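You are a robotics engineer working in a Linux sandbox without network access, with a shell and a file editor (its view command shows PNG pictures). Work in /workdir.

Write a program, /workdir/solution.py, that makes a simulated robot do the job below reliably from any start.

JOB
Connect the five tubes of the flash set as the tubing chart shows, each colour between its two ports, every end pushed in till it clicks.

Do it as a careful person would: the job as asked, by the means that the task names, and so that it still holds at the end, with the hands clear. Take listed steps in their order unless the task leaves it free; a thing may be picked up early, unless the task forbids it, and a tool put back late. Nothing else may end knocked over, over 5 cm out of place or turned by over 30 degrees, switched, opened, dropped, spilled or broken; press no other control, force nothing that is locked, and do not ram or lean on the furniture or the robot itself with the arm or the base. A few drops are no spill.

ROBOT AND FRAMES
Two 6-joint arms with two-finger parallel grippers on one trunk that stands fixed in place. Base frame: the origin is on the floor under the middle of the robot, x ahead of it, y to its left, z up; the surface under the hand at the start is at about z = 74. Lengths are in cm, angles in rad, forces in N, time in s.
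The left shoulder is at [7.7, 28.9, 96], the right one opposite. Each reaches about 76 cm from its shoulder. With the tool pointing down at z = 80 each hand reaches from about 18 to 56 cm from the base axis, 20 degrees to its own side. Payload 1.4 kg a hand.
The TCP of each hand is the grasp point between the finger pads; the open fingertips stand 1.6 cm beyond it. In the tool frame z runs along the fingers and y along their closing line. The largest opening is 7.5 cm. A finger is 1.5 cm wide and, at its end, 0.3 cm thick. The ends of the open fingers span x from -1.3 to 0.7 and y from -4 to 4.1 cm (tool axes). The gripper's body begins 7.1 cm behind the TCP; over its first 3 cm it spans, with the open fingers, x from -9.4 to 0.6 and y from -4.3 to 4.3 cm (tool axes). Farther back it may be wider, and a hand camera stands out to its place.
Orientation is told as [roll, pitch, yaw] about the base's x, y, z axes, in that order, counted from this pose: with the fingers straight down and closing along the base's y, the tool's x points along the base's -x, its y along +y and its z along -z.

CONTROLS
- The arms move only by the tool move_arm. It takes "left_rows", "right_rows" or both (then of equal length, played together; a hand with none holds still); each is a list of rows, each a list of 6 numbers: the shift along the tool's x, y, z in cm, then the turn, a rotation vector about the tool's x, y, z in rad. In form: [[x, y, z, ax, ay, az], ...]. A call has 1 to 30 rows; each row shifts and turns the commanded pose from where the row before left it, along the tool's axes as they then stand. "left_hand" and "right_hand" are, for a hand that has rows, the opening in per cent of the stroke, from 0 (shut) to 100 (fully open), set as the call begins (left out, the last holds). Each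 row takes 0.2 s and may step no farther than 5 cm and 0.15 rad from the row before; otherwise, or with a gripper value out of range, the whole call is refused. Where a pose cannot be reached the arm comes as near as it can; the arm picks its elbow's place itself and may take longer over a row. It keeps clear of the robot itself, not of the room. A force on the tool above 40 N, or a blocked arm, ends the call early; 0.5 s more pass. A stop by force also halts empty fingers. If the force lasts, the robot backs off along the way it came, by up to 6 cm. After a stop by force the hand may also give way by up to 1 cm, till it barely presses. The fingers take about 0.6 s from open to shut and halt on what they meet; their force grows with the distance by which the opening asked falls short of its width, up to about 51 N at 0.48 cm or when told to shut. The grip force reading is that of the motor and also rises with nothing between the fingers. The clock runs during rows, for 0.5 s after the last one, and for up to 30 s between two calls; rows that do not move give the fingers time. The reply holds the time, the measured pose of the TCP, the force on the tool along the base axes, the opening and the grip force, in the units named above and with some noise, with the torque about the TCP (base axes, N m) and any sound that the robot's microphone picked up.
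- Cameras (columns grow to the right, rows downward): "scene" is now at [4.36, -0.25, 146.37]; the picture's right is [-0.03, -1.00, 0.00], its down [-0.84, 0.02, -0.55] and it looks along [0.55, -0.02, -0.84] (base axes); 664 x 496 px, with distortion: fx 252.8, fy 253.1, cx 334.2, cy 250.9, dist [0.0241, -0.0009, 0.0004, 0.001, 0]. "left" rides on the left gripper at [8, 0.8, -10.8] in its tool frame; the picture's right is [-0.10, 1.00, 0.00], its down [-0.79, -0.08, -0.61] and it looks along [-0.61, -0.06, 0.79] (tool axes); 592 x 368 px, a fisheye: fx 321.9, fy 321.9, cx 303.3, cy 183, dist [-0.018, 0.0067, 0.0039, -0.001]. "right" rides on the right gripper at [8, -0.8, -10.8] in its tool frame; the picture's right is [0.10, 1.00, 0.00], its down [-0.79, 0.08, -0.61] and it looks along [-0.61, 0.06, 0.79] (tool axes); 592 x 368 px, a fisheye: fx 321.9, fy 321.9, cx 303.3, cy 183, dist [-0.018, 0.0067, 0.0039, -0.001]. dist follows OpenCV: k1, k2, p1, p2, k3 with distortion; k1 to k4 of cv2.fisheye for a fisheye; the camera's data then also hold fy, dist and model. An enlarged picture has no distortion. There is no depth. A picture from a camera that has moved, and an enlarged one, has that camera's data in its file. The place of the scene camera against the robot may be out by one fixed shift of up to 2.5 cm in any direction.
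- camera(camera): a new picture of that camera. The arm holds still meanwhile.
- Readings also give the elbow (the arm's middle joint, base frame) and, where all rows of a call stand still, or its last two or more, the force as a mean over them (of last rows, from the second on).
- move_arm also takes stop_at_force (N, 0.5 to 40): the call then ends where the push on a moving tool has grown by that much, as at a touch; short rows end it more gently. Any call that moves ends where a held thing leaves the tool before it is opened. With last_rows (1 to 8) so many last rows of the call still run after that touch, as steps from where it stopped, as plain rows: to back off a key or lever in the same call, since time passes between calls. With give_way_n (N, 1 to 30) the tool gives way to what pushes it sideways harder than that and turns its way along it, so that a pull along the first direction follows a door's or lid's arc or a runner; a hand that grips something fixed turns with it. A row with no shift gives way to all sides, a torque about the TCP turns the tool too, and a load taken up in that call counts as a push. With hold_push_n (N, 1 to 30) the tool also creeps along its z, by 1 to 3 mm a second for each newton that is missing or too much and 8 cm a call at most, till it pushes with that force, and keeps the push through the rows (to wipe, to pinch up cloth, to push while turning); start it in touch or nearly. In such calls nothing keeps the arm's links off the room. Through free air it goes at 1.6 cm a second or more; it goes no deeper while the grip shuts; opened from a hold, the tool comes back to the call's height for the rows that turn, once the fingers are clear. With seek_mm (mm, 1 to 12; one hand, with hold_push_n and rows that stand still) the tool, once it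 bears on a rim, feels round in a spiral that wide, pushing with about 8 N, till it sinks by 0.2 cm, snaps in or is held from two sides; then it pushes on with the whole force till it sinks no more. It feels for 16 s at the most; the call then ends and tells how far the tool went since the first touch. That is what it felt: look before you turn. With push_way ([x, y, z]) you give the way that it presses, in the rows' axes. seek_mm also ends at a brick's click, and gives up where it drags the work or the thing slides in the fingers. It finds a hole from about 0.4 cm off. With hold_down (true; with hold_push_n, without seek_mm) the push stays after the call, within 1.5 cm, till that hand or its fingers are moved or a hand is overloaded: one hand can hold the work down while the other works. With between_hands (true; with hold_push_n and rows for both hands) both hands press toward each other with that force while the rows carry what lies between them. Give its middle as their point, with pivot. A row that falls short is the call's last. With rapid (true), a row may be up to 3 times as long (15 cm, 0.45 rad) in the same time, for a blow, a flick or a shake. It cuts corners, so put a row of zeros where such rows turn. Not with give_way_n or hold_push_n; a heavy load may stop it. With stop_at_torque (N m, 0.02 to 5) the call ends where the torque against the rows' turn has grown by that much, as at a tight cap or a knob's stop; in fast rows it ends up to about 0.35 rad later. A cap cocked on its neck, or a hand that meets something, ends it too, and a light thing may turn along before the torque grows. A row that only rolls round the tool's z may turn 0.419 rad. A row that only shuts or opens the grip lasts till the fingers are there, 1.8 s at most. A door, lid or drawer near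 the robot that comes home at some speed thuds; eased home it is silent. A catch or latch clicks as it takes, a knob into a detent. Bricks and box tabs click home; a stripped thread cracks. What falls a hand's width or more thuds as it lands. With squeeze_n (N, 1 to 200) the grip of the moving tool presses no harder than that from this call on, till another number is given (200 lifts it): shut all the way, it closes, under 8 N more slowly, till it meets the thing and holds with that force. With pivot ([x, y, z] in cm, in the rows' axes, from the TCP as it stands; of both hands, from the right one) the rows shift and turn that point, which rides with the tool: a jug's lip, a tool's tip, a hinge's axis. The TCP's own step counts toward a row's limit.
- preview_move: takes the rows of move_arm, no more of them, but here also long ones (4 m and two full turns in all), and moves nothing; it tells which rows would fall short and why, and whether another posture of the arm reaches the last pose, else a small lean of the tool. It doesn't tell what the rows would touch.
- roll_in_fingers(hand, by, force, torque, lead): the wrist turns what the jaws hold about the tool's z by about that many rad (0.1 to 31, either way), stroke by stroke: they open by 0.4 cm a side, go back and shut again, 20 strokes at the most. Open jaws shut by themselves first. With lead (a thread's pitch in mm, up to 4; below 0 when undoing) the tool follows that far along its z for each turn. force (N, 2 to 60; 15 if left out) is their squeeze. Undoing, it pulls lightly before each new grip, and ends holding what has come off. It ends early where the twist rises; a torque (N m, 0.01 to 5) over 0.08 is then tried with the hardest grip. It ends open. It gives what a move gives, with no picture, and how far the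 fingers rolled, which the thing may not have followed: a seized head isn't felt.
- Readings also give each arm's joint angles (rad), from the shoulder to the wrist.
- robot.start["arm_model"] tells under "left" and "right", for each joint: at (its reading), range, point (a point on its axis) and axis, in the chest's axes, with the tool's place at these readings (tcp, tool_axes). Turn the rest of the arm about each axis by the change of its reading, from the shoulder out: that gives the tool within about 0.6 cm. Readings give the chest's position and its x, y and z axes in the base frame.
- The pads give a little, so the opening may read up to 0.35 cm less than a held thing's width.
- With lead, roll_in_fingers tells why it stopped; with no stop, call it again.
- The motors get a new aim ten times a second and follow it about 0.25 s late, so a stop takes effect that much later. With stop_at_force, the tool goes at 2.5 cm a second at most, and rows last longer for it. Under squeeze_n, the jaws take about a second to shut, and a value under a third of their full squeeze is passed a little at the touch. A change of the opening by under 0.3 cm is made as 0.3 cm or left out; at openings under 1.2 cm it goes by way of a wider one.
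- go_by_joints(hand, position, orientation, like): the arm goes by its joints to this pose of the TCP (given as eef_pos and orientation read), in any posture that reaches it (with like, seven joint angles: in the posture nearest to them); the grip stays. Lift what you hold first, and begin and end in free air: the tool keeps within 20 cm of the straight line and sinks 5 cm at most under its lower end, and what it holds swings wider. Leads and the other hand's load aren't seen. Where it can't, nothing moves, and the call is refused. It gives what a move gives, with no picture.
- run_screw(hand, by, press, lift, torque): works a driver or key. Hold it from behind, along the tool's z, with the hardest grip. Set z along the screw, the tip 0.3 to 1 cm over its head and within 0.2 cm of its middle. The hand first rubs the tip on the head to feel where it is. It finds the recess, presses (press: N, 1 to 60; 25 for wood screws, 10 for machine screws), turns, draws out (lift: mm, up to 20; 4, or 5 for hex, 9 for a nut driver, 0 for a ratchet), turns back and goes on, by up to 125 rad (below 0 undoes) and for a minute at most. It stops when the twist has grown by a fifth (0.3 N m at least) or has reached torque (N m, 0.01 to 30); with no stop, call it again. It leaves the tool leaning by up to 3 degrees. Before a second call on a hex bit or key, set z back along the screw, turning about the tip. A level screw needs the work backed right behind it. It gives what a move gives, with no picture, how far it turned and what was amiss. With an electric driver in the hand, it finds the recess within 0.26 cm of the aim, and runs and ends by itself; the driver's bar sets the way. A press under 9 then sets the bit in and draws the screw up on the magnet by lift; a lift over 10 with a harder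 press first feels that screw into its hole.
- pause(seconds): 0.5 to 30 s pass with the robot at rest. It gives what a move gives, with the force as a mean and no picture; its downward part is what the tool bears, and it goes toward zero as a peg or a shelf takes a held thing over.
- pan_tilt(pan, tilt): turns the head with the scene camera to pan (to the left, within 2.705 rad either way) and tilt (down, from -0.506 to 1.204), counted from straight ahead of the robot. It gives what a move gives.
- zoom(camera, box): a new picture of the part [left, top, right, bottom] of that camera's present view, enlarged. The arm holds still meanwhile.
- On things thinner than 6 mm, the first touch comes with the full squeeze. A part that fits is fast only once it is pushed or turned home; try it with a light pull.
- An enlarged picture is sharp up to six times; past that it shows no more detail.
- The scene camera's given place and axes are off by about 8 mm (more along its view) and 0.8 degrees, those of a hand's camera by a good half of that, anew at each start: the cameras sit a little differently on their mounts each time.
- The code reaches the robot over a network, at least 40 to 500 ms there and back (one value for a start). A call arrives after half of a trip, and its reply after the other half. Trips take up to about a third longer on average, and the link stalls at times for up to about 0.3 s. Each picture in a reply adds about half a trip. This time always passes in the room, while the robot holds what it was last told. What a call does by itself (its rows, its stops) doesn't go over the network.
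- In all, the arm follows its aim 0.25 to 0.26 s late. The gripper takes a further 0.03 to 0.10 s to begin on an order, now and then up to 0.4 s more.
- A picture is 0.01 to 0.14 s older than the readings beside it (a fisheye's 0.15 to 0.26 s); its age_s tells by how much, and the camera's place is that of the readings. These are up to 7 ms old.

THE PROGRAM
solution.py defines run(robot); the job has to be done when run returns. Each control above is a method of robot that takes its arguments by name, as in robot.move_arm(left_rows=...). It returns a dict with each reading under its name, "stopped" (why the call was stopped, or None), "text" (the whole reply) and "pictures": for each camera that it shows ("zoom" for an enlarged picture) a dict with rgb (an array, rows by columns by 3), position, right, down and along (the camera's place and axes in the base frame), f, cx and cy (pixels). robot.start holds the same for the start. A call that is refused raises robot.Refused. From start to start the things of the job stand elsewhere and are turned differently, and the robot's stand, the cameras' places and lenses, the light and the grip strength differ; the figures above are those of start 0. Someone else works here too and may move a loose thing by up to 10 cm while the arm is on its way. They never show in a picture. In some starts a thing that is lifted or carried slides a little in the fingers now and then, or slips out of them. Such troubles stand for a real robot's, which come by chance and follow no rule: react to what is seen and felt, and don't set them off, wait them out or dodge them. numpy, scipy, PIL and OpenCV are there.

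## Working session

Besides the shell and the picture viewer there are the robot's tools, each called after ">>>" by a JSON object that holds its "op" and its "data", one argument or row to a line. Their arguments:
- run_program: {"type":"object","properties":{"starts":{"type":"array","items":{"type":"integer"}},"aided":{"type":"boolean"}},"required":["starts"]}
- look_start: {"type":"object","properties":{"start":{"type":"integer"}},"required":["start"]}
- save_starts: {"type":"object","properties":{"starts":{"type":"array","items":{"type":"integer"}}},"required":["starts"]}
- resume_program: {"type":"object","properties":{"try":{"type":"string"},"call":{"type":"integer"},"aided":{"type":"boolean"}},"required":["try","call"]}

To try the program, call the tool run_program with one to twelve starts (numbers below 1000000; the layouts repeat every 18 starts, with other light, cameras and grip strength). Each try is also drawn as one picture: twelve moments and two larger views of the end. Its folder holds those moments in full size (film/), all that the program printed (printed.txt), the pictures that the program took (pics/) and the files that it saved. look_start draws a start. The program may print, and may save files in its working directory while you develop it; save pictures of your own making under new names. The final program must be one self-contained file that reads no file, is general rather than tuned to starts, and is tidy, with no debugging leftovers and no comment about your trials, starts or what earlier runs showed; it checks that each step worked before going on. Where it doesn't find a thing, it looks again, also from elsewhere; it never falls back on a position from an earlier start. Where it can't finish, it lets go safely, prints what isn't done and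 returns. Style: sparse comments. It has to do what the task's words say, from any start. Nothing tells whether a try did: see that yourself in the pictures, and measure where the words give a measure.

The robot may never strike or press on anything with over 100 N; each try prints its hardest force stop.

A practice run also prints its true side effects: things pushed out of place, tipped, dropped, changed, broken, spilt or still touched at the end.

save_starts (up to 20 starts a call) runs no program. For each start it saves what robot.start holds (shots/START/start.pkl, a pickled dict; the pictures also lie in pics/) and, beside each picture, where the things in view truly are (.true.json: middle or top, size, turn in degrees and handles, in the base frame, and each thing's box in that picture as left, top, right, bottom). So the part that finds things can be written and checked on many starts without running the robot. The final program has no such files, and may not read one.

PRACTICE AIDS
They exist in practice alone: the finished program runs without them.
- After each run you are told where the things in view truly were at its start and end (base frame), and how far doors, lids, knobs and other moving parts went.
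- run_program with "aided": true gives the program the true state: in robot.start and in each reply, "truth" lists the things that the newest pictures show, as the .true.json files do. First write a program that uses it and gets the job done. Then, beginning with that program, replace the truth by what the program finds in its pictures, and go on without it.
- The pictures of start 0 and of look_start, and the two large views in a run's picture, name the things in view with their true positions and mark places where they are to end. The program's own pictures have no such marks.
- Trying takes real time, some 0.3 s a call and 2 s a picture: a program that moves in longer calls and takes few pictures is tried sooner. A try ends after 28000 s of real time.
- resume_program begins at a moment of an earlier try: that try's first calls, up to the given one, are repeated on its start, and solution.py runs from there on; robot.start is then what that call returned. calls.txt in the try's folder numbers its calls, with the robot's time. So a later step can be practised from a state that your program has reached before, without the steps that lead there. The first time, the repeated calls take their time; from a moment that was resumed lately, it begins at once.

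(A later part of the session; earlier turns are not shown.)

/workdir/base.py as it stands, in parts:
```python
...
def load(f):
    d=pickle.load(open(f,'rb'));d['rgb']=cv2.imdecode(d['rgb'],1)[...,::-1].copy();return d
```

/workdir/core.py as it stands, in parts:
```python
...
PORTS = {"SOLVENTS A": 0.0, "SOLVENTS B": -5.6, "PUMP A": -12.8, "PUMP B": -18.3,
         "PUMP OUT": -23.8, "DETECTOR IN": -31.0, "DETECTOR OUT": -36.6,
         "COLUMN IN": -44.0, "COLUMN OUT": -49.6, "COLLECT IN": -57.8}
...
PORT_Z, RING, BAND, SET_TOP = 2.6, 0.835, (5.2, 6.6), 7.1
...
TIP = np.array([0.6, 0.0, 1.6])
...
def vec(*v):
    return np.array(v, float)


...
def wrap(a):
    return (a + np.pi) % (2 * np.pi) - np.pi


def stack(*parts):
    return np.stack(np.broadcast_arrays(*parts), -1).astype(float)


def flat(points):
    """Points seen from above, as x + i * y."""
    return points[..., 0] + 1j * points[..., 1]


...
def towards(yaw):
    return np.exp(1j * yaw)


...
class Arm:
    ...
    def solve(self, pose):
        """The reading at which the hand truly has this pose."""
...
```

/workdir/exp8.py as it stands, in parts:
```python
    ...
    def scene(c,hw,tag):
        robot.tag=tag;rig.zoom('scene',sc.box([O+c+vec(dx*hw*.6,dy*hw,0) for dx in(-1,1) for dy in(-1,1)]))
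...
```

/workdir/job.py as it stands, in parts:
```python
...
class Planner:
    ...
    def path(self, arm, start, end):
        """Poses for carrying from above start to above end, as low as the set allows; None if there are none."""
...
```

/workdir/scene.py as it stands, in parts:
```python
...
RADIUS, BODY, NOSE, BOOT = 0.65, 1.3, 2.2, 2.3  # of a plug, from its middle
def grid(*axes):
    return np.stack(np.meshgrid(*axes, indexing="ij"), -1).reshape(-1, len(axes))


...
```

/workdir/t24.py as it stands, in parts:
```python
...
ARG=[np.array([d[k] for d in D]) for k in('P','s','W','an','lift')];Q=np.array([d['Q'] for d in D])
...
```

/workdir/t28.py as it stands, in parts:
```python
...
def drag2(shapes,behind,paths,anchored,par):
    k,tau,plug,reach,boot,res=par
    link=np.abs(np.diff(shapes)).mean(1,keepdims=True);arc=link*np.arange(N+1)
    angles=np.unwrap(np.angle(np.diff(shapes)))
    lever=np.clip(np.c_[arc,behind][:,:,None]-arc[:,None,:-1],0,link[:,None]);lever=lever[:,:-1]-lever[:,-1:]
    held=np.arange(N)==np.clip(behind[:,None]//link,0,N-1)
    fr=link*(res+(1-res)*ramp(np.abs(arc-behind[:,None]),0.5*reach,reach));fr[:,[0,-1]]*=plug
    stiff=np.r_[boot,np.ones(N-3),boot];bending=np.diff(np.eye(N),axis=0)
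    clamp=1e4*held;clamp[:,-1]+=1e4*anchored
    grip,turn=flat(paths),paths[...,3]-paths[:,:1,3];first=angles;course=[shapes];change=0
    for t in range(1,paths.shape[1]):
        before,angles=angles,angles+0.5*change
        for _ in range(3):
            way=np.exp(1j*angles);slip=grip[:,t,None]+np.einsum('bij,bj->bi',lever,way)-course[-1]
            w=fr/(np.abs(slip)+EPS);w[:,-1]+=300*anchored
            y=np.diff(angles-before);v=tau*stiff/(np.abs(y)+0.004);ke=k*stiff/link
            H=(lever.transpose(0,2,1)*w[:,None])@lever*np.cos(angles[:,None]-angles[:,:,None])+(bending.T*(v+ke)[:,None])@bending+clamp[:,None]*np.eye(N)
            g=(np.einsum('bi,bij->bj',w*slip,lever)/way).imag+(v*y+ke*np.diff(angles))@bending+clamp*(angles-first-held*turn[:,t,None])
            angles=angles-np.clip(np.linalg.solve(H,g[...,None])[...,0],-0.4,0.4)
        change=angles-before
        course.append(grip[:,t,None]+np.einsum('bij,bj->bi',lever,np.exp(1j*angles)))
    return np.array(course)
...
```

```bash
cd /workdir; cat t30.py; cat lg.py; cat pv.py; cat hs.py; ls runs tmp | head -80
```

```text
"""draws Layout for surveys: t30.py RUN first last step [RUN ...]"""
import sys,glob,pickle
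from scene import *
from base import load
from show import mont
def rundir(a): return glob.glob(f'/workdir/runs/{a}*')[0]
def plan_img(vs,low=(-21,-78),high=(3,32),s=7.3):
    x,y=np.meshgrid(np.arange(high[0],low[0],-1/s),np.arange(high[1],low[1],-1/s),indexing='ij')
    P=np.stack([x,y,np.full_like(x,RADIUS)],-1)
    L=np.array([v.read(v.rgb.astype(np.float32),P) for v in vs]);n=np.isfinite(L).sum(0)
    im=np.nan_to_num(L).sum(0)/np.maximum(n,1)
    return np.clip(im*140/np.median(im[len(im)//2]),0,255).astype(np.uint8)
def px(P): P=np.atleast_1d(P);return np.c_[(32-P.imag)*7.3,(3-P.real)*7.3].round().astype(np.int32)
COL=dict(red=(255,0,0),blue=(0,90,255),green=(0,200,0),yellow=(255,255,0),black=(0,0,0))
def surveys(args):
    for i in range(0,len(args),4):
        run=rundir(args[i]);fs=sorted(glob.glob(run+'/k/*scene_survey.pkl'));G=[fs[i:i+3] for i in range(0,len(fs),3)]
        for g in G[slice(*map(int,args[i+1:i+4]))]:
            ds=[load(f) for f in g];yield run,ds,[View(d).at(*ds[0]['scene_pose']) for d in ds]
if __name__=='__main__':
    ims=[];names=[]
    for run,ds,vs in surveys(sys.argv[1:]):
        L=Layout(Plan(vs,(-22,-78),(10,36)),(-18.8,-74.2),ds[0]['filled']);im=plan_img(vs);txt=''
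        for t in L.tubes:
            if t.from_loose_ends():
                for e,sp in zip(t.ends,t.spots[[0,-1]]):
                    if e is None: cv2.drawMarker(im,tuple(px(sp)[0]),(255,0,255),1,10)
                for sp,c in t.covers: cv2.circle(im,tuple(px(sp)[0]),8,COL[c],1)
                txt+=f" {t.colour[:3]}{len(t.spots)/2-LENGTHS[t.colour]:+.0f}<"+','.join(c[:3] for _,c in t.covers)
        ims.append(im);names.append(f"{run[-8:]} {ds[0]['read']['time_s']:.0f}"+txt)
    mont(ims,cols=2,names=names)
import sys,pickle,glob
from job import *
np.set_printoptions(precision=2,suppress=True,linewidth=220)
def calls(run):
    f=open(f'{run}/calls.pkl','rb');out=[]
    while True:
        try: out.append(pickle.load(f))
        except Exception: return out
def rundir(a): return glob.glob(f'/workdir/runs/{a}*')[0]
if __name__=='__main__':
    run=rundir(sys.argv[1]);C=calls(run);t0,t1=float(sys.argv[2]),float(sys.argv[3]);h=sys.argv[4]
    st=pickle.load(open(run+'/start.pkl','rb'));cal=Calibration({k:Chain(st,k) for k in HANDS},vec(0,0,0),0)
    for c in C:
        r=c['read']
        if t0<=r['time_s']<=t1:
            cal.x=c['x'];R=Rotation.from_euler('xyz',r[h+'_orientation']).as_matrix()@DOWN;q=np.array(r[h+'_joint angles'])[JOINTS]
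            p,Rt=cal.true_pose(h,np.array(r[h+'_eef_pos']),R,q);aim=c['aims'][HANDS.index(h)]
            e=Rotation.from_matrix(Rt@DOWN).as_euler('yxz')
            print(c['n'],r['time_s'],'/'.join(c['fn'][:2]),'tip',p+Rt@TIP,'ytl',vec(e[2],-e[0],e[1]),'lag',aim[0]-r[h+'_eef_pos'],round(np.linalg.norm(rotvec(aim[1]@R.T)),2),'q',q,'F',r[h+'_contact_force'],r[h+'_finger_gap'],r.get('heard',''),(r['stopped'] or '')[:70])
"""plan views of all surveys in a run: pv.py RUN [first last step]"""
import sys,glob
from job import *
from base import load
from show import mont
from lg import rundir
def plan_img(ds,low=(-24,-80),high=(6,34),s=7):
    vs=[View(d).at(*ds[0]['scene_pose']) for d in ds]
    x,y=np.meshgrid(np.arange(high[0],low[0],-1/s),np.arange(high[1],low[1],-1/s),indexing='ij')
    P=np.stack([x,y,np.full_like(x,RADIUS)],-1)
    L=np.array([v.read(v.rgb.astype(np.float32),P) for v in vs]);n=np.isfinite(L).sum(0)
    im=np.nan_to_num(L).sum(0)/np.maximum(n,1)
    return np.clip(im*140/np.median(im[len(im)//2]),0,255).astype(np.uint8)
if __name__=='__main__':
    run=rundir(sys.argv[1]);fs=sorted(glob.glob(run+'/k/*scene_survey.pkl'))
    G=[fs[i:i+3] for i in range(0,len(fs),3)]
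    if len(sys.argv)>2: G=G[slice(*map(int,sys.argv[2:]))]
    ims=[];names=[]
    for g in G:
        ds=[load(f) for f in g];ims.append(plan_img(ds));names.append(f"{g[0].split('/')[-1][:4]} t={ds[0]['read']['time_s']:.0f}")
    mont(ims,cols=2,names=names)
import sys,glob
from lg import *
for run in sorted(sum([glob.glob(f'runs/{a}*') for a in sys.argv[1:]],[])):
    C=calls(run);out=[];last=None
    for c in C:
        r=c['read'];h=r.get('heard')
        if h and r['time_s']!=last and not(h=='snap' and c['fn'][0]=='push'): out.append(f"{r['time_s']:.0f}:{c['n']}:{'/'.join(c['fn'][:2])}:{h}")
        last=r['time_s']
    print(run,out)
runs:
002_start9
003_start0
004_start0
004_start1
004_start2
004_start3
004_start4
004_start5
004_start6
004_start7
004_start8
005_start3
006_start4
007_start4
008_start4
009_start4
010_start4
011_start0
011_start2
011_start3
011_start4
012_start0
012_start1
012_start2
012_start5

tmp:
a.png
core_v1.py
core_v2.py
core_v3.py
job_v1.py
job_v2.py
job_v3.py
m.png
m0.png
m1.png
moves.pkl
par.npy
scene_v1.py
scene_v2.py
scene_v3.py
sv.pkl
```

View /workdir/tmp/m.png

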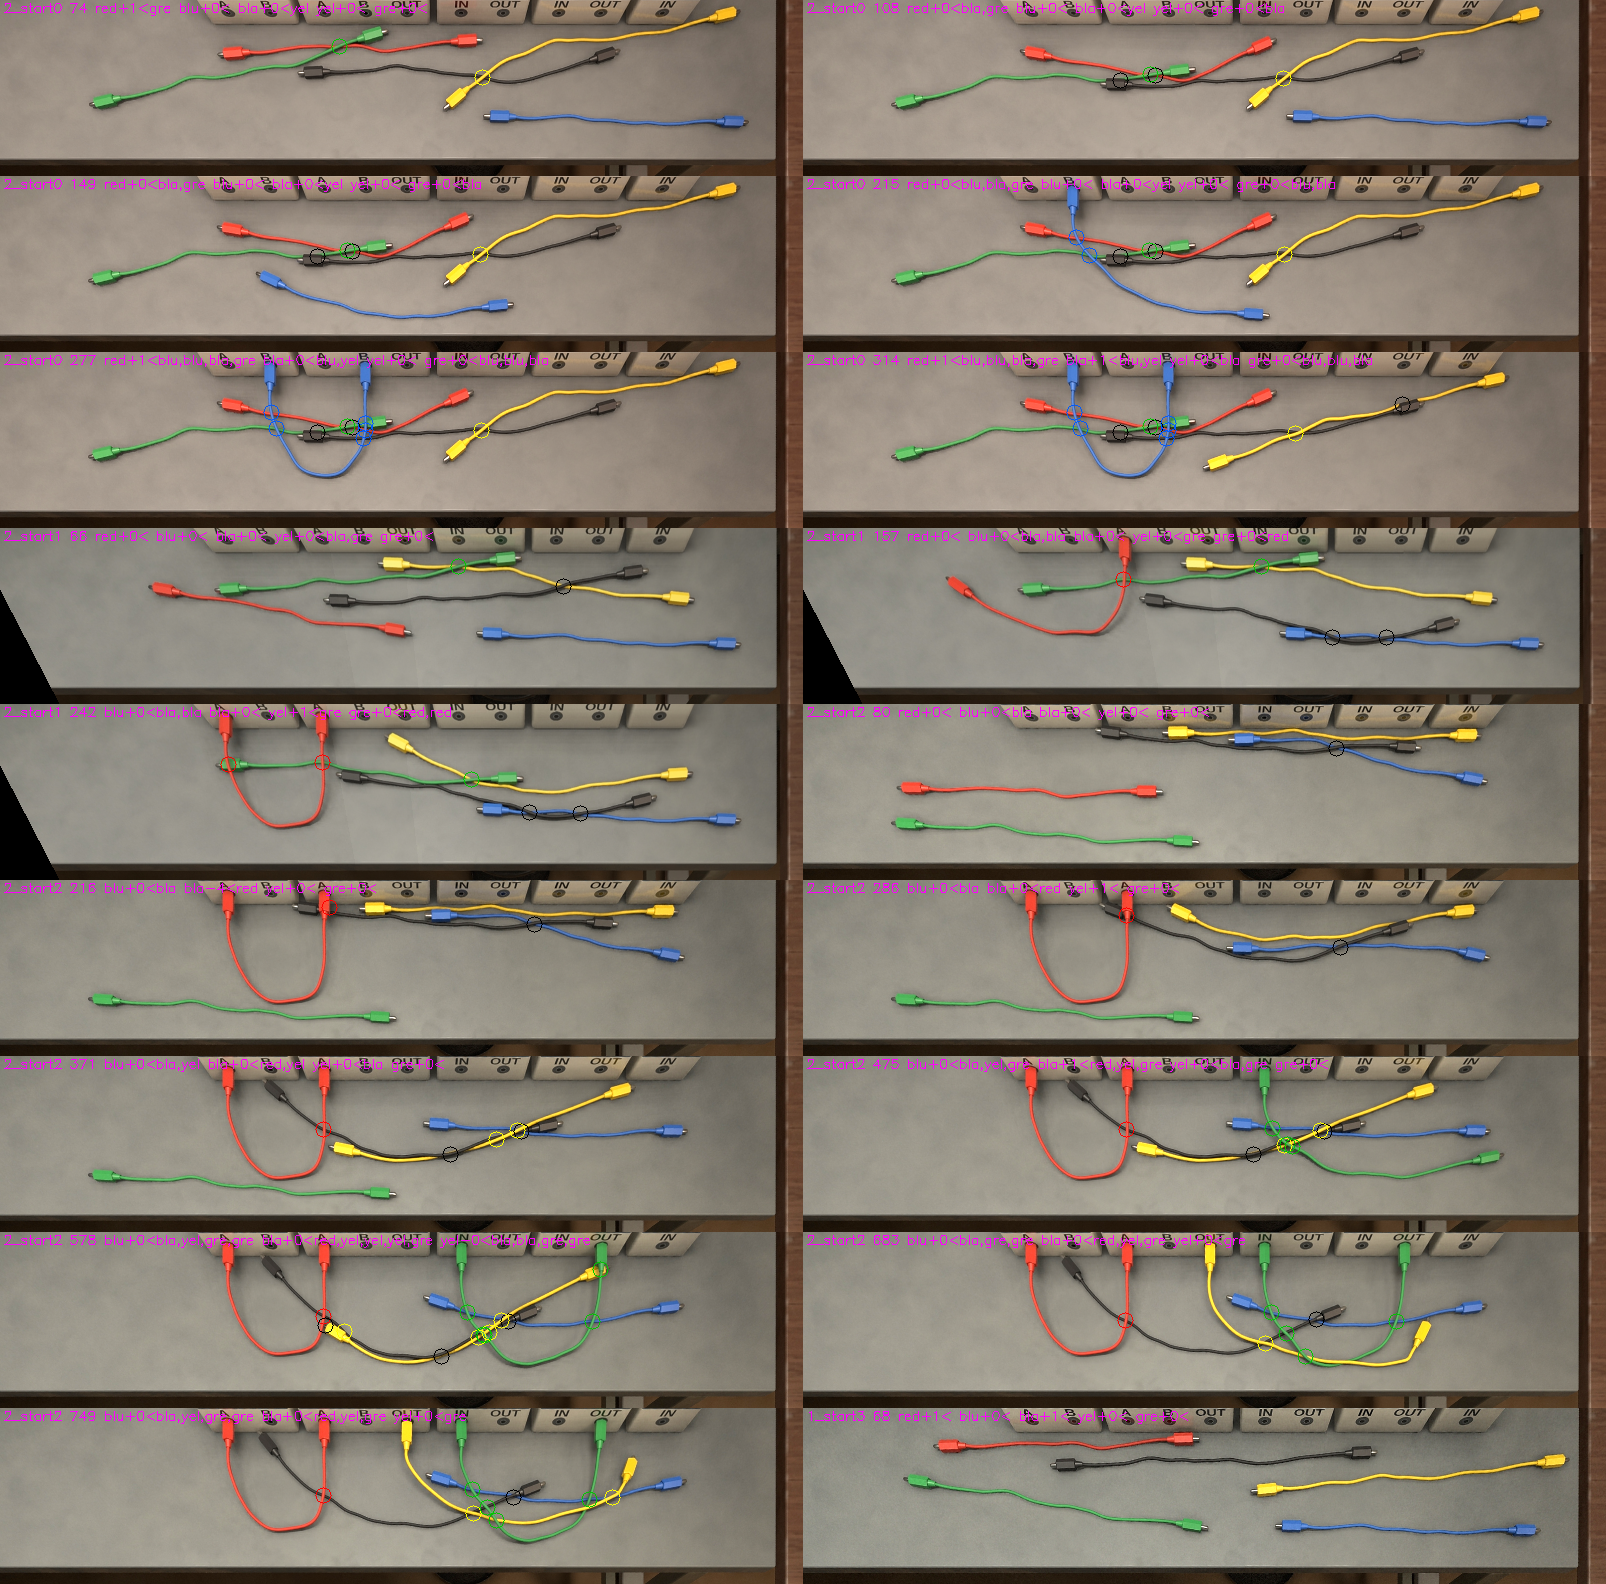

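```bash
cd /workdir; cat t24.py; cat base.py; cat show.py; python - <<'E'
import json,glob
d=json.load(open(glob.glob('shots/0/pics/*scene.true.json')[0]))
print(json.dumps(d)[:2500])
E
```

```text
import sys,pickle,time
from job import *
from show import mont
np.set_printoptions(precision=2,suppress=True,linewidth=200)
N=20
def resample(P,n=N+1):
    s=np.r_[0,np.abs(np.diff(P)).cumsum()];return np.interp(np.linspace(0,s[-1],n),s,P),s[-1]
D=[]
for m in pickle.load(open('tmp/moves.pkl','rb')):
    g=m['path'][0][0];g=g[0]+1j*g[1]
    c=[(np.abs(resample(v[0],200)[0]-g).min(),k) for k,v in m['before'].items() if v and not all(v[1])]
    if not c or min(c)[0]>1.2 or len(m['path'])<2: continue
    k=min(c)[1]
    if not m['after'][k] or any(p[3] for p in m['path']): continue
    P,an=m['before'][k];Q,an2=m['after'][k]
    f,L=resample(P,400);s=np.abs(f-g).argmin()/399*L
    if an[0] or (not an[1] and s>L/2): P,an,s=P[::-1],an[::-1],L-s
    P,L=resample(P);Q,L2=resample(Q)
    if abs(L-LENGTHS[k])>2.5 or abs(L2-LENGTHS[k])>2.5: continue
    W=np.array([p[0] for p in m['path']]);W[:,3]=np.unwrap(W[:,3]);kind=m['path'][1][1][1]
    a,b=W[0],W[1];mid=np.linspace(a,b,10)
    if kind!='pull': mid[1:-1,0]=np.minimum(mid[1:-1,0],-5.5)
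    W=np.vstack([mid,W[2:]]);d=np.r_[0,np.linalg.norm(np.diff(W[:,[0,1,3]]*(1,1,6),axis=0),axis=1).cumsum()]
    W=np.array([np.interp(np.linspace(0,d[-1],25),d,w) for w in W.T]).T
    e=W[-1,0]+1j*W[-1,1];j=int(round(s/L*N))
    if abs(Q[j]-e)>abs(Q[::-1][j]-e): Q=Q[::-1]
    if abs(Q[j]-e)>3: continue
    D.append(dict(P=P,Q=Q,L=L,s=s,an=an[1],W=W,kind=kind,m=m,k=k,lift=1.8 if kind=='pull' else 4.5))
def drag(P,s,W,anch,lift,par,iters=3):
    k,tau,plug,reach,eps,res=par
    B=len(P);h=np.abs(np.diff(P)).mean(1)[:,None];arc=h*np.arange(N+1)
    th=np.unwrap(np.angle(np.diff(P)));
    A=np.clip(arc[:,:,None]-arc[:,None,:-1],0,h[:,None])-np.clip(s[:,None,None]-arc[:,None,:-1],0,h[:,None])
    held=np.clip(1-np.abs(s[:,None]/h-0.5-np.arange(N)),0,1)>0.5;held[:,0]|=~held.any(1)
    air=np.minimum(ramp(np.abs(arc-s[:,None])/(reach*(lift[:,None]/4.5)**0.25),0.5,1),np.where(anch[:,None],ramp((arc[:,-1:]-arc)/11,0.5,1),1))
    fr=h*np.ones(N+1);fr[:,[0,-1]]+=plug*0.6;fr[:,[1,-2]]+=plug*0.4;fr=fr*np.maximum(air,res)
    stiff=np.ones(N-1);stiff[[0,-1]]=2.5
    Dm=np.diff(np.eye(N),axis=0);th0=th.copy();hold=W[:,:,0]+1j*W[:,:,1]
    now=hold[:,:1]+(A@np.exp(1j*th)[...,None])[...,0];end=now[:,-1].copy();clamp=1e4*held;clamp[:,-1]+=1e4*anch;low=now.real.min(1)
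    change=0*th
    for t in range(1,W.shape[1]):
        before,bend=now.copy(),np.diff(th);before[:,-1]=np.where(anch,end,before[:,-1]);aim=th0+held*(W[:,t,3]-W[:,0,3])[:,None];old=th
        th=th+0.5*change
        for it in range(iters):
            way=np.exp(1j*th);slip=hold[:,t,None]+(A@way[...,None])[...,0]-before
            w=fr/np.hypot(np.abs(slip),eps);w[:,-1]+=300*anch
            y=np.diff(th)-bend;v=tau*stiff/np.hypot(y,0.004);ke=k*stiff/h
            H=(A.transpose(0,2,1)*w[:,None])@A*np.cos(th[:,None]-th[:,:,None])+(Dm.T*(v+ke)[:,None])@Dm+clamp[:,None]*np.eye(N)
            g=(((w*slip)[:,None]@A)[:,0]*np.conj(1j*way)).real+(v*y+ke*np.diff(th))@Dm+clamp*(th-aim)
            th=th-np.clip(np.linalg.solve(H,g[...,None])[...,0],-0.4,0.4)
        change=th-old
        now=hold[:,t,None]+(A@np.exp(1j*th)[...,None])[...,0];low=np.minimum(low,now.real.min(1))
    return now,low
ARG=[np.array([d[k] for d in D]) for k in('P','s','W','an','lift')];Q=np.array([d['Q'] for d in D])
def err(par,**k):
    R,_=drag(*ARG,par,**k);return np.abs(R-Q)
if __name__=='__main__':
    print(len(D),Counter((d['kind'],bool(d['an'])) for d in D))
    def cost(x):
        e=err(np.exp(x));return np.log1p(e.mean(1)).mean()+0.5*np.log1p(e[:,[0,-1]].max(1)).mean()
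    x=np.log([100,10,5,12,0.05,0.1]);t0=time.time();print(cost(x),time.time()-t0)
    from scipy.optimize import minimize
    r=minimize(cost,x,method='Nelder-Mead',options=dict(maxfev=350,initial_simplex=x+np.vstack([np.zeros(6),np.eye(6)*0.9])))
    par=np.exp(r.x);print(r.fun,par);e=err(par);print(np.percentile(e.mean(1),[25,50,75,90]),np.percentile(e[:,[0,-1]].max(1),[25,50,75,90]))
    np.save('tmp/par.npy',par)
import numpy as np, cv2, pickle, time, os, sys, json
from scipy.spatial.transform import Rotation as Rot
R0=np.diag([-1.,1.,-1.])
def ori(rpy): return Rot.from_euler('xyz',rpy).as_matrix()@R0
def rpy_of(R): return Rot.from_matrix(R@R0.T).as_euler('xyz')
def rot(v): return cv2.Rodrigues(np.asarray(v,float))[0]
def rvec(R): return Rot.from_matrix(R).as_rotvec()
def unit(v): v=np.asarray(v,float); return v/np.linalg.norm(v)
def yt(yaw,tilt): return rot([0,0,yaw])@rot([0,-tilt,0])@R0
def rows_to(p,R,p1,R1,step=4.0,turn=0.13):
    rv=rvec(R.T@R1)
    n=int(max(1,np.ceil(np.linalg.norm(p1-p)/step),np.ceil(np.linalg.norm(rv)/turn)))
    out=[];Rc=R
    for i in range(n):
        out.append(list(Rc.T@(p1-p)/n)+list(rv/n)); Rc=Rc@rot(rv/n)
    return [[float(v) for v in r] for r in out]
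J=[0,1,3,4,5,6]
class Kin:
    def __init__(s,st,h):
        m=st['arm_model'][h]
        s.at=np.array(m['at'])[J];s.rng=np.array(m['range'])[J]
        s.pt=np.array(m['point'])[J]+np.array(st['chest position']);s.ax=np.array([unit(a) for a in np.array(m['axis'])[J]])
        s.tcp=np.array(m['tcp'])+np.array(st['chest position']);s.R=Rot.from_matrix(np.array(m['tool_axes']).T).as_matrix()
    def fk(s,q,full=False):
        R=np.eye(3);t=np.zeros(3);P=[];A=[]
        for i in range(6):
            P.append(R@s.pt[i]+t);A.append(R@s.ax[i])
            Ri=rot(s.ax[i]*(q[i]-s.at[i]))
            t=R@(s.pt[i]-Ri@s.pt[i])+t;R=R@Ri
        p=R@s.tcp+t
        if full: return p,R@s.R,np.array(P),np.array(A)
        return p,R@s.R
    def ik(s,p,R,q=None,it=60):
        q=s.at.copy() if q is None else np.array(q,float)
        for k in range(it):
            p0,Rc,P,A=s.fk(q,True)
            e=np.r_[p-p0,20*cv2.Rodrigues(R@Rc.T)[0].ravel()]
            if np.linalg.norm(e)<0.01:break
            Jm=np.vstack([np.cross(A,p0-P).T,20*A.T])
            dq=np.linalg.solve(Jm.T@Jm+0.5*np.eye(6),Jm.T@e)
            dq*=min(1,0.4/np.abs(dq).max())
            q=np.clip(q+dq,s.rng[:,0],s.rng[:,1])
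        return q,np.linalg.norm(e)
def cam_R(pic): return np.array([pic['right'],pic['down'],pic['along']],float).T
def proj_cam(pic,X):
    X=np.asarray(X,float);x=X[...,0]/X[...,2];y=X[...,1]/X[...,2]
    m=pic.get('model');d=pic.get('dist')
    if m=='fisheye':
        r=np.hypot(X[...,0],X[...,1])+1e-12;th=np.arctan2(r,X[...,2]);t2=th*th
        k=th*(1+t2*(d[0]+t2*(d[1]+t2*(d[2]+t2*d[3]))))/r
        x=X[...,0]*k;y=X[...,1]*k
    elif m=='radial':
        r2=x*x+y*y;k=1+r2*(d[0]+r2*(d[1]+r2*d[4]))
        x,y=x*k+2*d[2]*x*y+d[3]*(r2+2*x*x),y*k+d[2]*(r2+2*y*y)+2*d[3]*x*y
    return np.stack([pic['f']*x+pic['cx'],pic.get('fy',pic['f'])*y+pic['cy']],-1)
def proj(pic,X): return proj_cam(pic,(np.asarray(X,float)-pic['position'])@cam_R(pic))
def rays_cam(pic,uv):
    uv=np.asarray(uv,float);sh=uv.shape[:-1]
    K=np.array([[pic['f'],0,pic['cx']],[0,pic.get('fy',pic['f']),pic['cy']],[0,0,1]])
    u=uv.reshape(-1,1,2);m=pic.get('model')
    if m=='fisheye': n=cv2.fisheye.undistortPoints(u,K,np.array(pic['dist'],float))
    else: n=cv2.undistortPoints(u,K,np.array(pic['dist'],float) if m else None)
    d=np.c_[n.reshape(-1,2),np.ones(len(n))]
    return (d/np.linalg.norm(d,axis=1,keepdims=True)).reshape(*sh,3)
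def rays(pic,uv): return rays_cam(pic,uv)@cam_R(pic).T
def on_z(pic,uv,z):
    d=rays(pic,uv);p=np.asarray(pic['position'])
    return p+d*((z-p[2])/d[...,2])[...,None]
def box_for(pic,X):
    u=proj(pic,X);h,w=pic['rgb'].shape[:2]
    return [int(max(0,u[:,0].min())),int(max(0,u[:,1].min())),int(min(w,u[:,0].max()+1)),int(min(h,u[:,1].max()+1))]
class Bot:
    def __init__(s,robot):
        s.r=robot;st=robot.start;s.last=st;s.log=[];s.n=0
        s.P={h:(np.array(st[h+'_eef_pos']),ori(st[h+'_orientation'])) for h in('left','right')}
    def pose(s,h): return np.array(s.last[h+'_eef_pos']),ori(s.last[h+'_orientation'])
    def q(s,h): return np.array(s.last[h+'_joint angles'])[J]
    def note(s,r):
        if 'left_eef_pos' in r: s.last=r
        return r
    def go(s,h,p,R,step=4.0,turn=0.13,still=0,**k):
        p=np.array(p,float)
        rows=rows_to(*s.P[h],p,R,step,turn)+[[0.]*6]*still
        while rows:
            r=s.note(s.r.move_arm(**{h+'_rows':rows[:30]},**k));rows=rows[30:]
        s.P[h]=(p,R)
        if r['stopped']: print('STOP',r['stopped']); s.P[h]=s.pose(h)
        return r
    def both(s,pl,Rl,pr,Rr):
        a=rows_to(*s.P['left'],np.array(pl,float),Rl);b=rows_to(*s.P['right'],np.array(pr,float),Rr)
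        n=max(len(a),len(b));z=[[0.]*6]
        r=s.note(s.r.move_arm(left_rows=a+z*(n-len(a)),right_rows=b+z*(n-len(b))))
        s.P={'left':(np.array(pl,float),Rl),'right':(np.array(pr,float),Rr)};return r
    def keep(s,r,key,tag):
        p=r['pictures'][key];s.n+=1
        d=dict(p);d['tag']=tag;d['read']={k:v for k,v in s.last.items() if k not in('pictures','text')};d['truth']=r.get('truth')
        d['rgb']=cv2.imencode('.png',p['rgb'][...,::-1])[1]
        os.makedirs('k',exist_ok=True);pickle.dump(d,open(f'k/{s.n:03d}_{tag}.pkl','wb'))
        return p
    def cam(s,c,tag=''): return s.keep(s.r.camera(camera=c),c,c+tag)
    def zoom(s,c,box,tag=''): return s.keep(s.r.zoom(camera=c,box=[int(b) for b in box]),'zoom',c+'z'+tag)
def load(f):
    d=pickle.load(open(f,'rb'));d['rgb']=cv2.imdecode(d['rgb'],1)[...,::-1].copy();return d
import sys,glob
from base import *
def mont(ims,out='/workdir/tmp/m.png',cols=3,scale=1.0,names=None):
    ims=[cv2.resize(i,None,fx=scale,fy=scale,interpolation=cv2.INTER_AREA if scale<1 else cv2.INTER_CUBIC) for i in ims]
    w=max(i.shape[1] for i in ims);h=max(i.shape[0] for i in ims)
    W=np.zeros((h*((len(ims)+cols-1)//cols),w*min(cols,len(ims)),3),np.uint8)
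    for k,i in enumerate(ims):
        i=np.ascontiguousarray(i if i.ndim==3 else np.dstack([i]*3))
        if names: cv2.putText(i,names[k],(3,12),0,0.45,(255,0,255),1)
        W[(k//cols)*h:(k//cols)*h+i.shape[0],(k%cols)*w:(k%cols)*w+i.shape[1]]=i
    cv2.imwrite(out,W[...,::-1])
if __name__=='__main__':
    a=sys.argv;fs=a[3:]
    ims=[]
    for f in fs:
        i=load(f)['rgb'] if f.endswith('pkl') else cv2.imread(f)[...,::-1]
        if 'left' in f or 'right' in f: i=i[::-1,::-1]
        ims.append(i)
    mont(ims,cols=int(a[1]),scale=float(a[2]),names=[f.split('start')[-1][:-4] for f in fs])
{"time_s": 0.0, "things": [{"name": "red tube", "centre": [45.2, 10.8, 74.3], "corners": [[45.9, -3.0, 74.6], [44.4, 24.7, 74.6], [44.4, 24.7, 74.6], [45.9, -3.0, 74.6]], "top_z": 74.6, "box": [252, 264, 336, 270]}, {"name": "red tube end", "centre": [44.2, 26.8, 74.6], "size": [1.3, 1.5, 4.5], "yaw": -175.0, "tilt": 90, "foot_top_z": [74.0, 75.3]}, {"name": "red tube end", "centre": [46.0, -5.2, 74.6], "size": [1.3, 1.5, 4.5], "yaw": -180.0, "tilt": 90, "foot_top_z": [74.0, 75.3], "box": [336, 261, 349, 266]}, {"name": "blue tube", "centre": [35.2, -25.5, 74.3], "corners": [[35.6, -11.7, 74.6], [35.6, -11.7, 74.6], [34.9, -39.4, 74.6], [34.9, -39.4, 74.6]], "top_z": 74.6, "box": [366, 291, 456, 296]}, {"name": "blue tube end", "centre": [35.6, -9.5, 74.6], "size": [1.3, 1.5, 4.5], "yaw": 179.0, "tilt": 90, "foot_top_z": [74.0, 75.3], "box": [351, 290, 366, 295]}, {"name": "blue tube end", "centre": [34.9, -41.5, 74.6], "size": [1.3, 1.5, 4.5], "yaw": 179.0, "tilt": 90, "foot_top_z": [74.0, 75.3], "box": [456, 291, 471, 296]}, {"name": "yellow tube", "centre": [45.6, -21.2, 74.3], "corners": [[49.0, -38.3, 74.6], [39.4, -5.2, 74.8], [39.4, -5.2, 74.8], [49.0, -38.3, 74.6]], "top_z":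 74.8, "box": [344, 254, 441, 282]}, {"name": "yellow tube end", "centre": [38.0, -3.6, 74.7], "size": [1.3, 1.5, 4.5], "yaw": -51.0, "tilt": 88, "foot_top_z": [74.0, 75.4], "box": [333, 280, 345, 291]}, {"name": "yellow tube end", "centre": [49.5, -40.4, 74.6], "size": [1.3, 1.5, 4.5], "yaw": -169.0, "tilt": 90, "foot_top_z": [74.0, 75.3], "box": [441, 250, 453, 257]}, {"name": "green tube", "centre": [41.9, 26.0, 74.3], "corners": [[46.1, 9.8, 74.8], [38.2, 42.4, 74.6], [38.2, 42.4, 74.6], [46.1, 9.8, 74.8]], "top_z": 74.8, "box": [188, 264, 297, 288]}, {"name": "green tube end", "centre": [37.7, 44.4, 74.6], "size": [1.3, 1.5, 4.5], "yaw": -167.0, "tilt": 90, "foot_top_z": [74.0, 75.3], "box": [172, 286, 188, 293]}, {"name": "green tube end", "centre": [46.7, 7.8, 74.7], "size": [1.3, 1.5, 4.5], "yaw": -73.0, "tilt": 88, "foot_top_z": [74.0, 75.4], "box": [296, 259, 310, 265]}, {"name": "black tube", "centre": [41.8, -4.2, 74.3], "corners": [[43.3, -22.0, 74.6], [41.8, 13.8, 74.6], [41.8, 13.8, 74.6], [43.3, -22.0, 74.6]], "top_z": 74.6, "box": [284, 269, 395, 279]}, {"name": "black tube end", "centre": [41.6, 15.9, 74.6], "size": [1.3, 1.5, 4.5], "yaw": -174.0, "tilt": 90, "foot_top_z": [74.0, 75.3], "box": [270, 274, 284, 279]}, {"name": "black tube end", "centre": [44.0, -
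```

```bash
cd /workdir; cp job.py tmp/job_v3b.py; cat > plan.py <<'E'
from scene import *

TILT, STEEP, BEHIND, OPEN, LOW = 0.7, 0.2, 0.3, 2.3, 1.8
LINKS, LEFTMOST, STEP_COST = 20, 30, 3.0
AHEAD = np.eye(6)[0]


def hand_points():
    """Points on the shut hand in the tool's frame, and the way that each goes as the fingers open."""
    levels = [-7.1, -5.4, -4.8, -3.8, -2.1, -0.9, 0.3, 1.6]
    fronts, thicknesses = [-9.5, -9.5, -7.6, -5.6, -3.6, -2.3, -1.0, -0.1], [2.3, 2.3, 1.9, 1.4, 0.9, 0.7, 0.5, 0.3]
    slices = []
    for z in np.linspace(levels[0], levels[-1], 12):
        front, thickness = np.interp(z, levels, fronts), np.interp(z, levels, thicknesses)
        slices.append(grid(np.linspace(front, TIP[0], 2 - int(0.7 * front)), [-thickness, thickness], [z]))
    fingers = np.vstack(slices)
    housing = np.vstack([grid(np.linspace(-9.5, 0.6, 4), np.linspace(-4.3, 4.3, 3), [-7.1, -10.1]),
                         grid(np.linspace(3.5, 10, 3), [-2.6, 2.6], [-10.6, -13.6])])
    return np.vstack([fingers, housing]), np.vstack([np.sign(fingers) * Y, 0 * housing])


HAND, OPENING = hand_points()


def pose_at(spots, z, yaw, tilt, lean=0.0):
    return stack(np.real(spots), np.imag(spots), z, wrap(yaw), tilt, lean)


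def port_pose(port, back=0.0):
    return vec(-BODY - BEHIND - back, PORTS[port], PORT_Z - 0.5, 0, TILT, 0)


def width_at(behind):
    return np.where(behind < BODY, 2 * RADIUS, 0.5)


def route(starts, ends):
    """Poses from start to end that keep off the set's front on the way."""
    paths = np.linspace(starts, ends, 12, axis=-2)
    paths[..., 1:-1, 0] = np.minimum(paths[..., 1:-1, 0], -5.5)
    return paths


def drag(shapes, behind, paths, anchored, gripped=True):
    """Where tubes slide, step by step, as a point behind the first plug of each is carried along its path.

    A tube is a chain of links with springy, sticky joints, and rubs on the bench."""
    behind = np.broadcast_to(behind, len(shapes))[:, None]
    link = np.abs(np.diff(shapes)).mean(1, keepdims=True)
    arc = link * np.arange(LINKS + 1)
    lever = np.clip(np.c_[arc, behind][:, :, None] - arc[:, None, :-1], 0, link[:, None])
    lever = lever[:, :-1] - lever[:, -1:]
    held = np.arange(LINKS) == np.clip(behind // link, 0, LINKS - 1)
    clamp = 1e4 * held * gripped + 1e4 * anchored * np.eye(LINKS)[-1]
    weight, stiff = link * np.r_[12, np.ones(LINKS - 1), 12], np.r_[100, np.ones(LINKS - 3), 100]
    spring, joints = 1140 * stiff / link, np.diff(np.eye(LINKS), axis=0)
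    angles = first = before = np.unwrap(np.angle(np.diff(shapes)))
    course = [shapes]
    for pose in paths.transpose(1, 0, 2)[1:]:
        aim = first + held * (pose[:, 3:4] - paths[:, 0, 3:4])
        before, angles = angles, 1.5 * angles - 0.5 * before
        for _ in range(3):
            ways = towards(angles)
            slip = flat(pose)[:, None] + np.einsum("bij,bj->bi", lever, ways) - course[-1]
            rub = weight / (np.abs(slip) + 0.003) + 300 * anchored * np.eye(LINKS + 1)[-1]
            bend = np.diff(angles - before)
            stick = 68 * stiff / (np.abs(bend) + 0.004)
            curve = ((lever.transpose(0, 2, 1) * rub[:, None]) @ lever * np.cos(angles[:, None] - angles[:, :, None])
                     + (joints.T * (stick + spring)[:, None]) @ joints + clamp[:, None] * np.eye(LINKS))
            slope = ((np.einsum("bi,bij->bj", rub * slip, lever) / ways).imag + clamp * (angles - aim)
                     + (stick * bend + spring * np.diff(angles)) @ joints)
            angles = angles - np.clip(np.linalg.solve(curve, slope[..., None])[..., 0], -0.4, 0.4)
        course.append(flat(pose)[:, None] + np.einsum("bij,bj->bi", lever, towards(angles)))
    return np.array(course)


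def released(shapes, anchored):
    """The shapes that tubes spring back to when the hand lets go."""
    far_ends = np.repeat(pose_at(shapes[:, -1:], 0, 0, 0), 5, 1)
    return drag(shapes[:, ::-1], 0, far_ends, False, anchored)[-1, :, ::-1]
E
sed -i 's/^from job import \*/from plan import */' t24.py
cat > t31.py <<'E'
from t24 import *
import plan
P,s,W,an,_=ARG
for T in (25,17,12):
    idx=np.linspace(0,24,T);W2=np.array([[np.interp(idx,np.arange(25),w) for w in Wi.T] for Wi in W]).transpose(0,2,1)
    for rel in (0,1):
        R=np.zeros_like(Q)
        for a in (False,True):
            k=an==a;R[k]=plan.drag(P[k],s[k],W2[k],a)[-1]
            if rel:
                m=k&np.array([d['kind']!='connect' for d in D]);R[m]=plan.released(R[m],a)
        e=np.abs(R-Q);m=np.array([d['kind']!='connect' for d in D])
        ye=np.abs(np.angle((R[:,0]-R[:,1])/(Q[:,0]-Q[:,1])));yt=np.abs(np.angle((R[:,-1]-R[:,-2])/(Q[:,-1]-Q[:,-2])))
        print(T,rel,m.sum(),np.percentile(e[m].mean(1),[25,50,75,90]),np.percentile(e[m,0],[25,50,75,90]),np.percentile(ye[m],[25,50,75,90]),'| connects',np.percentile(e[~m,-1],[25,50,75,90]),np.percentile(yt[~m&~an],[25,50,75,90]))
E
python t31.py
```

```text
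25 0 53 [0.45 0.71 1.12 2.01] [0.17 0.33 0.68 1.18] [0.05 0.11 0.18 0.35] | connects [0.09 0.48 1.03 2.3 ] [0.06 0.1  0.17 0.32]
25 1 53 [0.44 0.73 1.12 2.01] [0.18 0.32 0.67 1.13] [0.04 0.07 0.18 0.32] | connects [0.09 0.48 1.03 2.3 ] [0.06 0.1  0.17 0.32]
17 0 53 [0.43 0.7  1.12 2.04] [0.18 0.32 0.64 1.18] [0.05 0.1  0.18 0.34] | connects [0.07 0.38 1.01 2.38] [0.05 0.11 0.16 0.32]
17 1 53 [0.42 0.7  1.12 2.04] [0.18 0.32 0.63 1.13] [0.04 0.07 0.18 0.32] | connects [0.07 0.38 1.01 2.38] [0.05 0.11 0.16 0.32]
12 0 53 [0.43 0.69 1.11 2.05] [0.18 0.33 0.65 1.18] [0.05 0.1  0.18 0.34] | connects [0.06 0.29 0.95 2.42] [0.04 0.1  0.18 0.33]
12 1 53 [0.42 0.69 1.11 2.05] [0.18 0.32 0.61 1.13] [0.04 0.07 0.18 0.31] | connects [0.06 0.29 0.95 2.42] [0.04 0.1  0.18 0.33]
```

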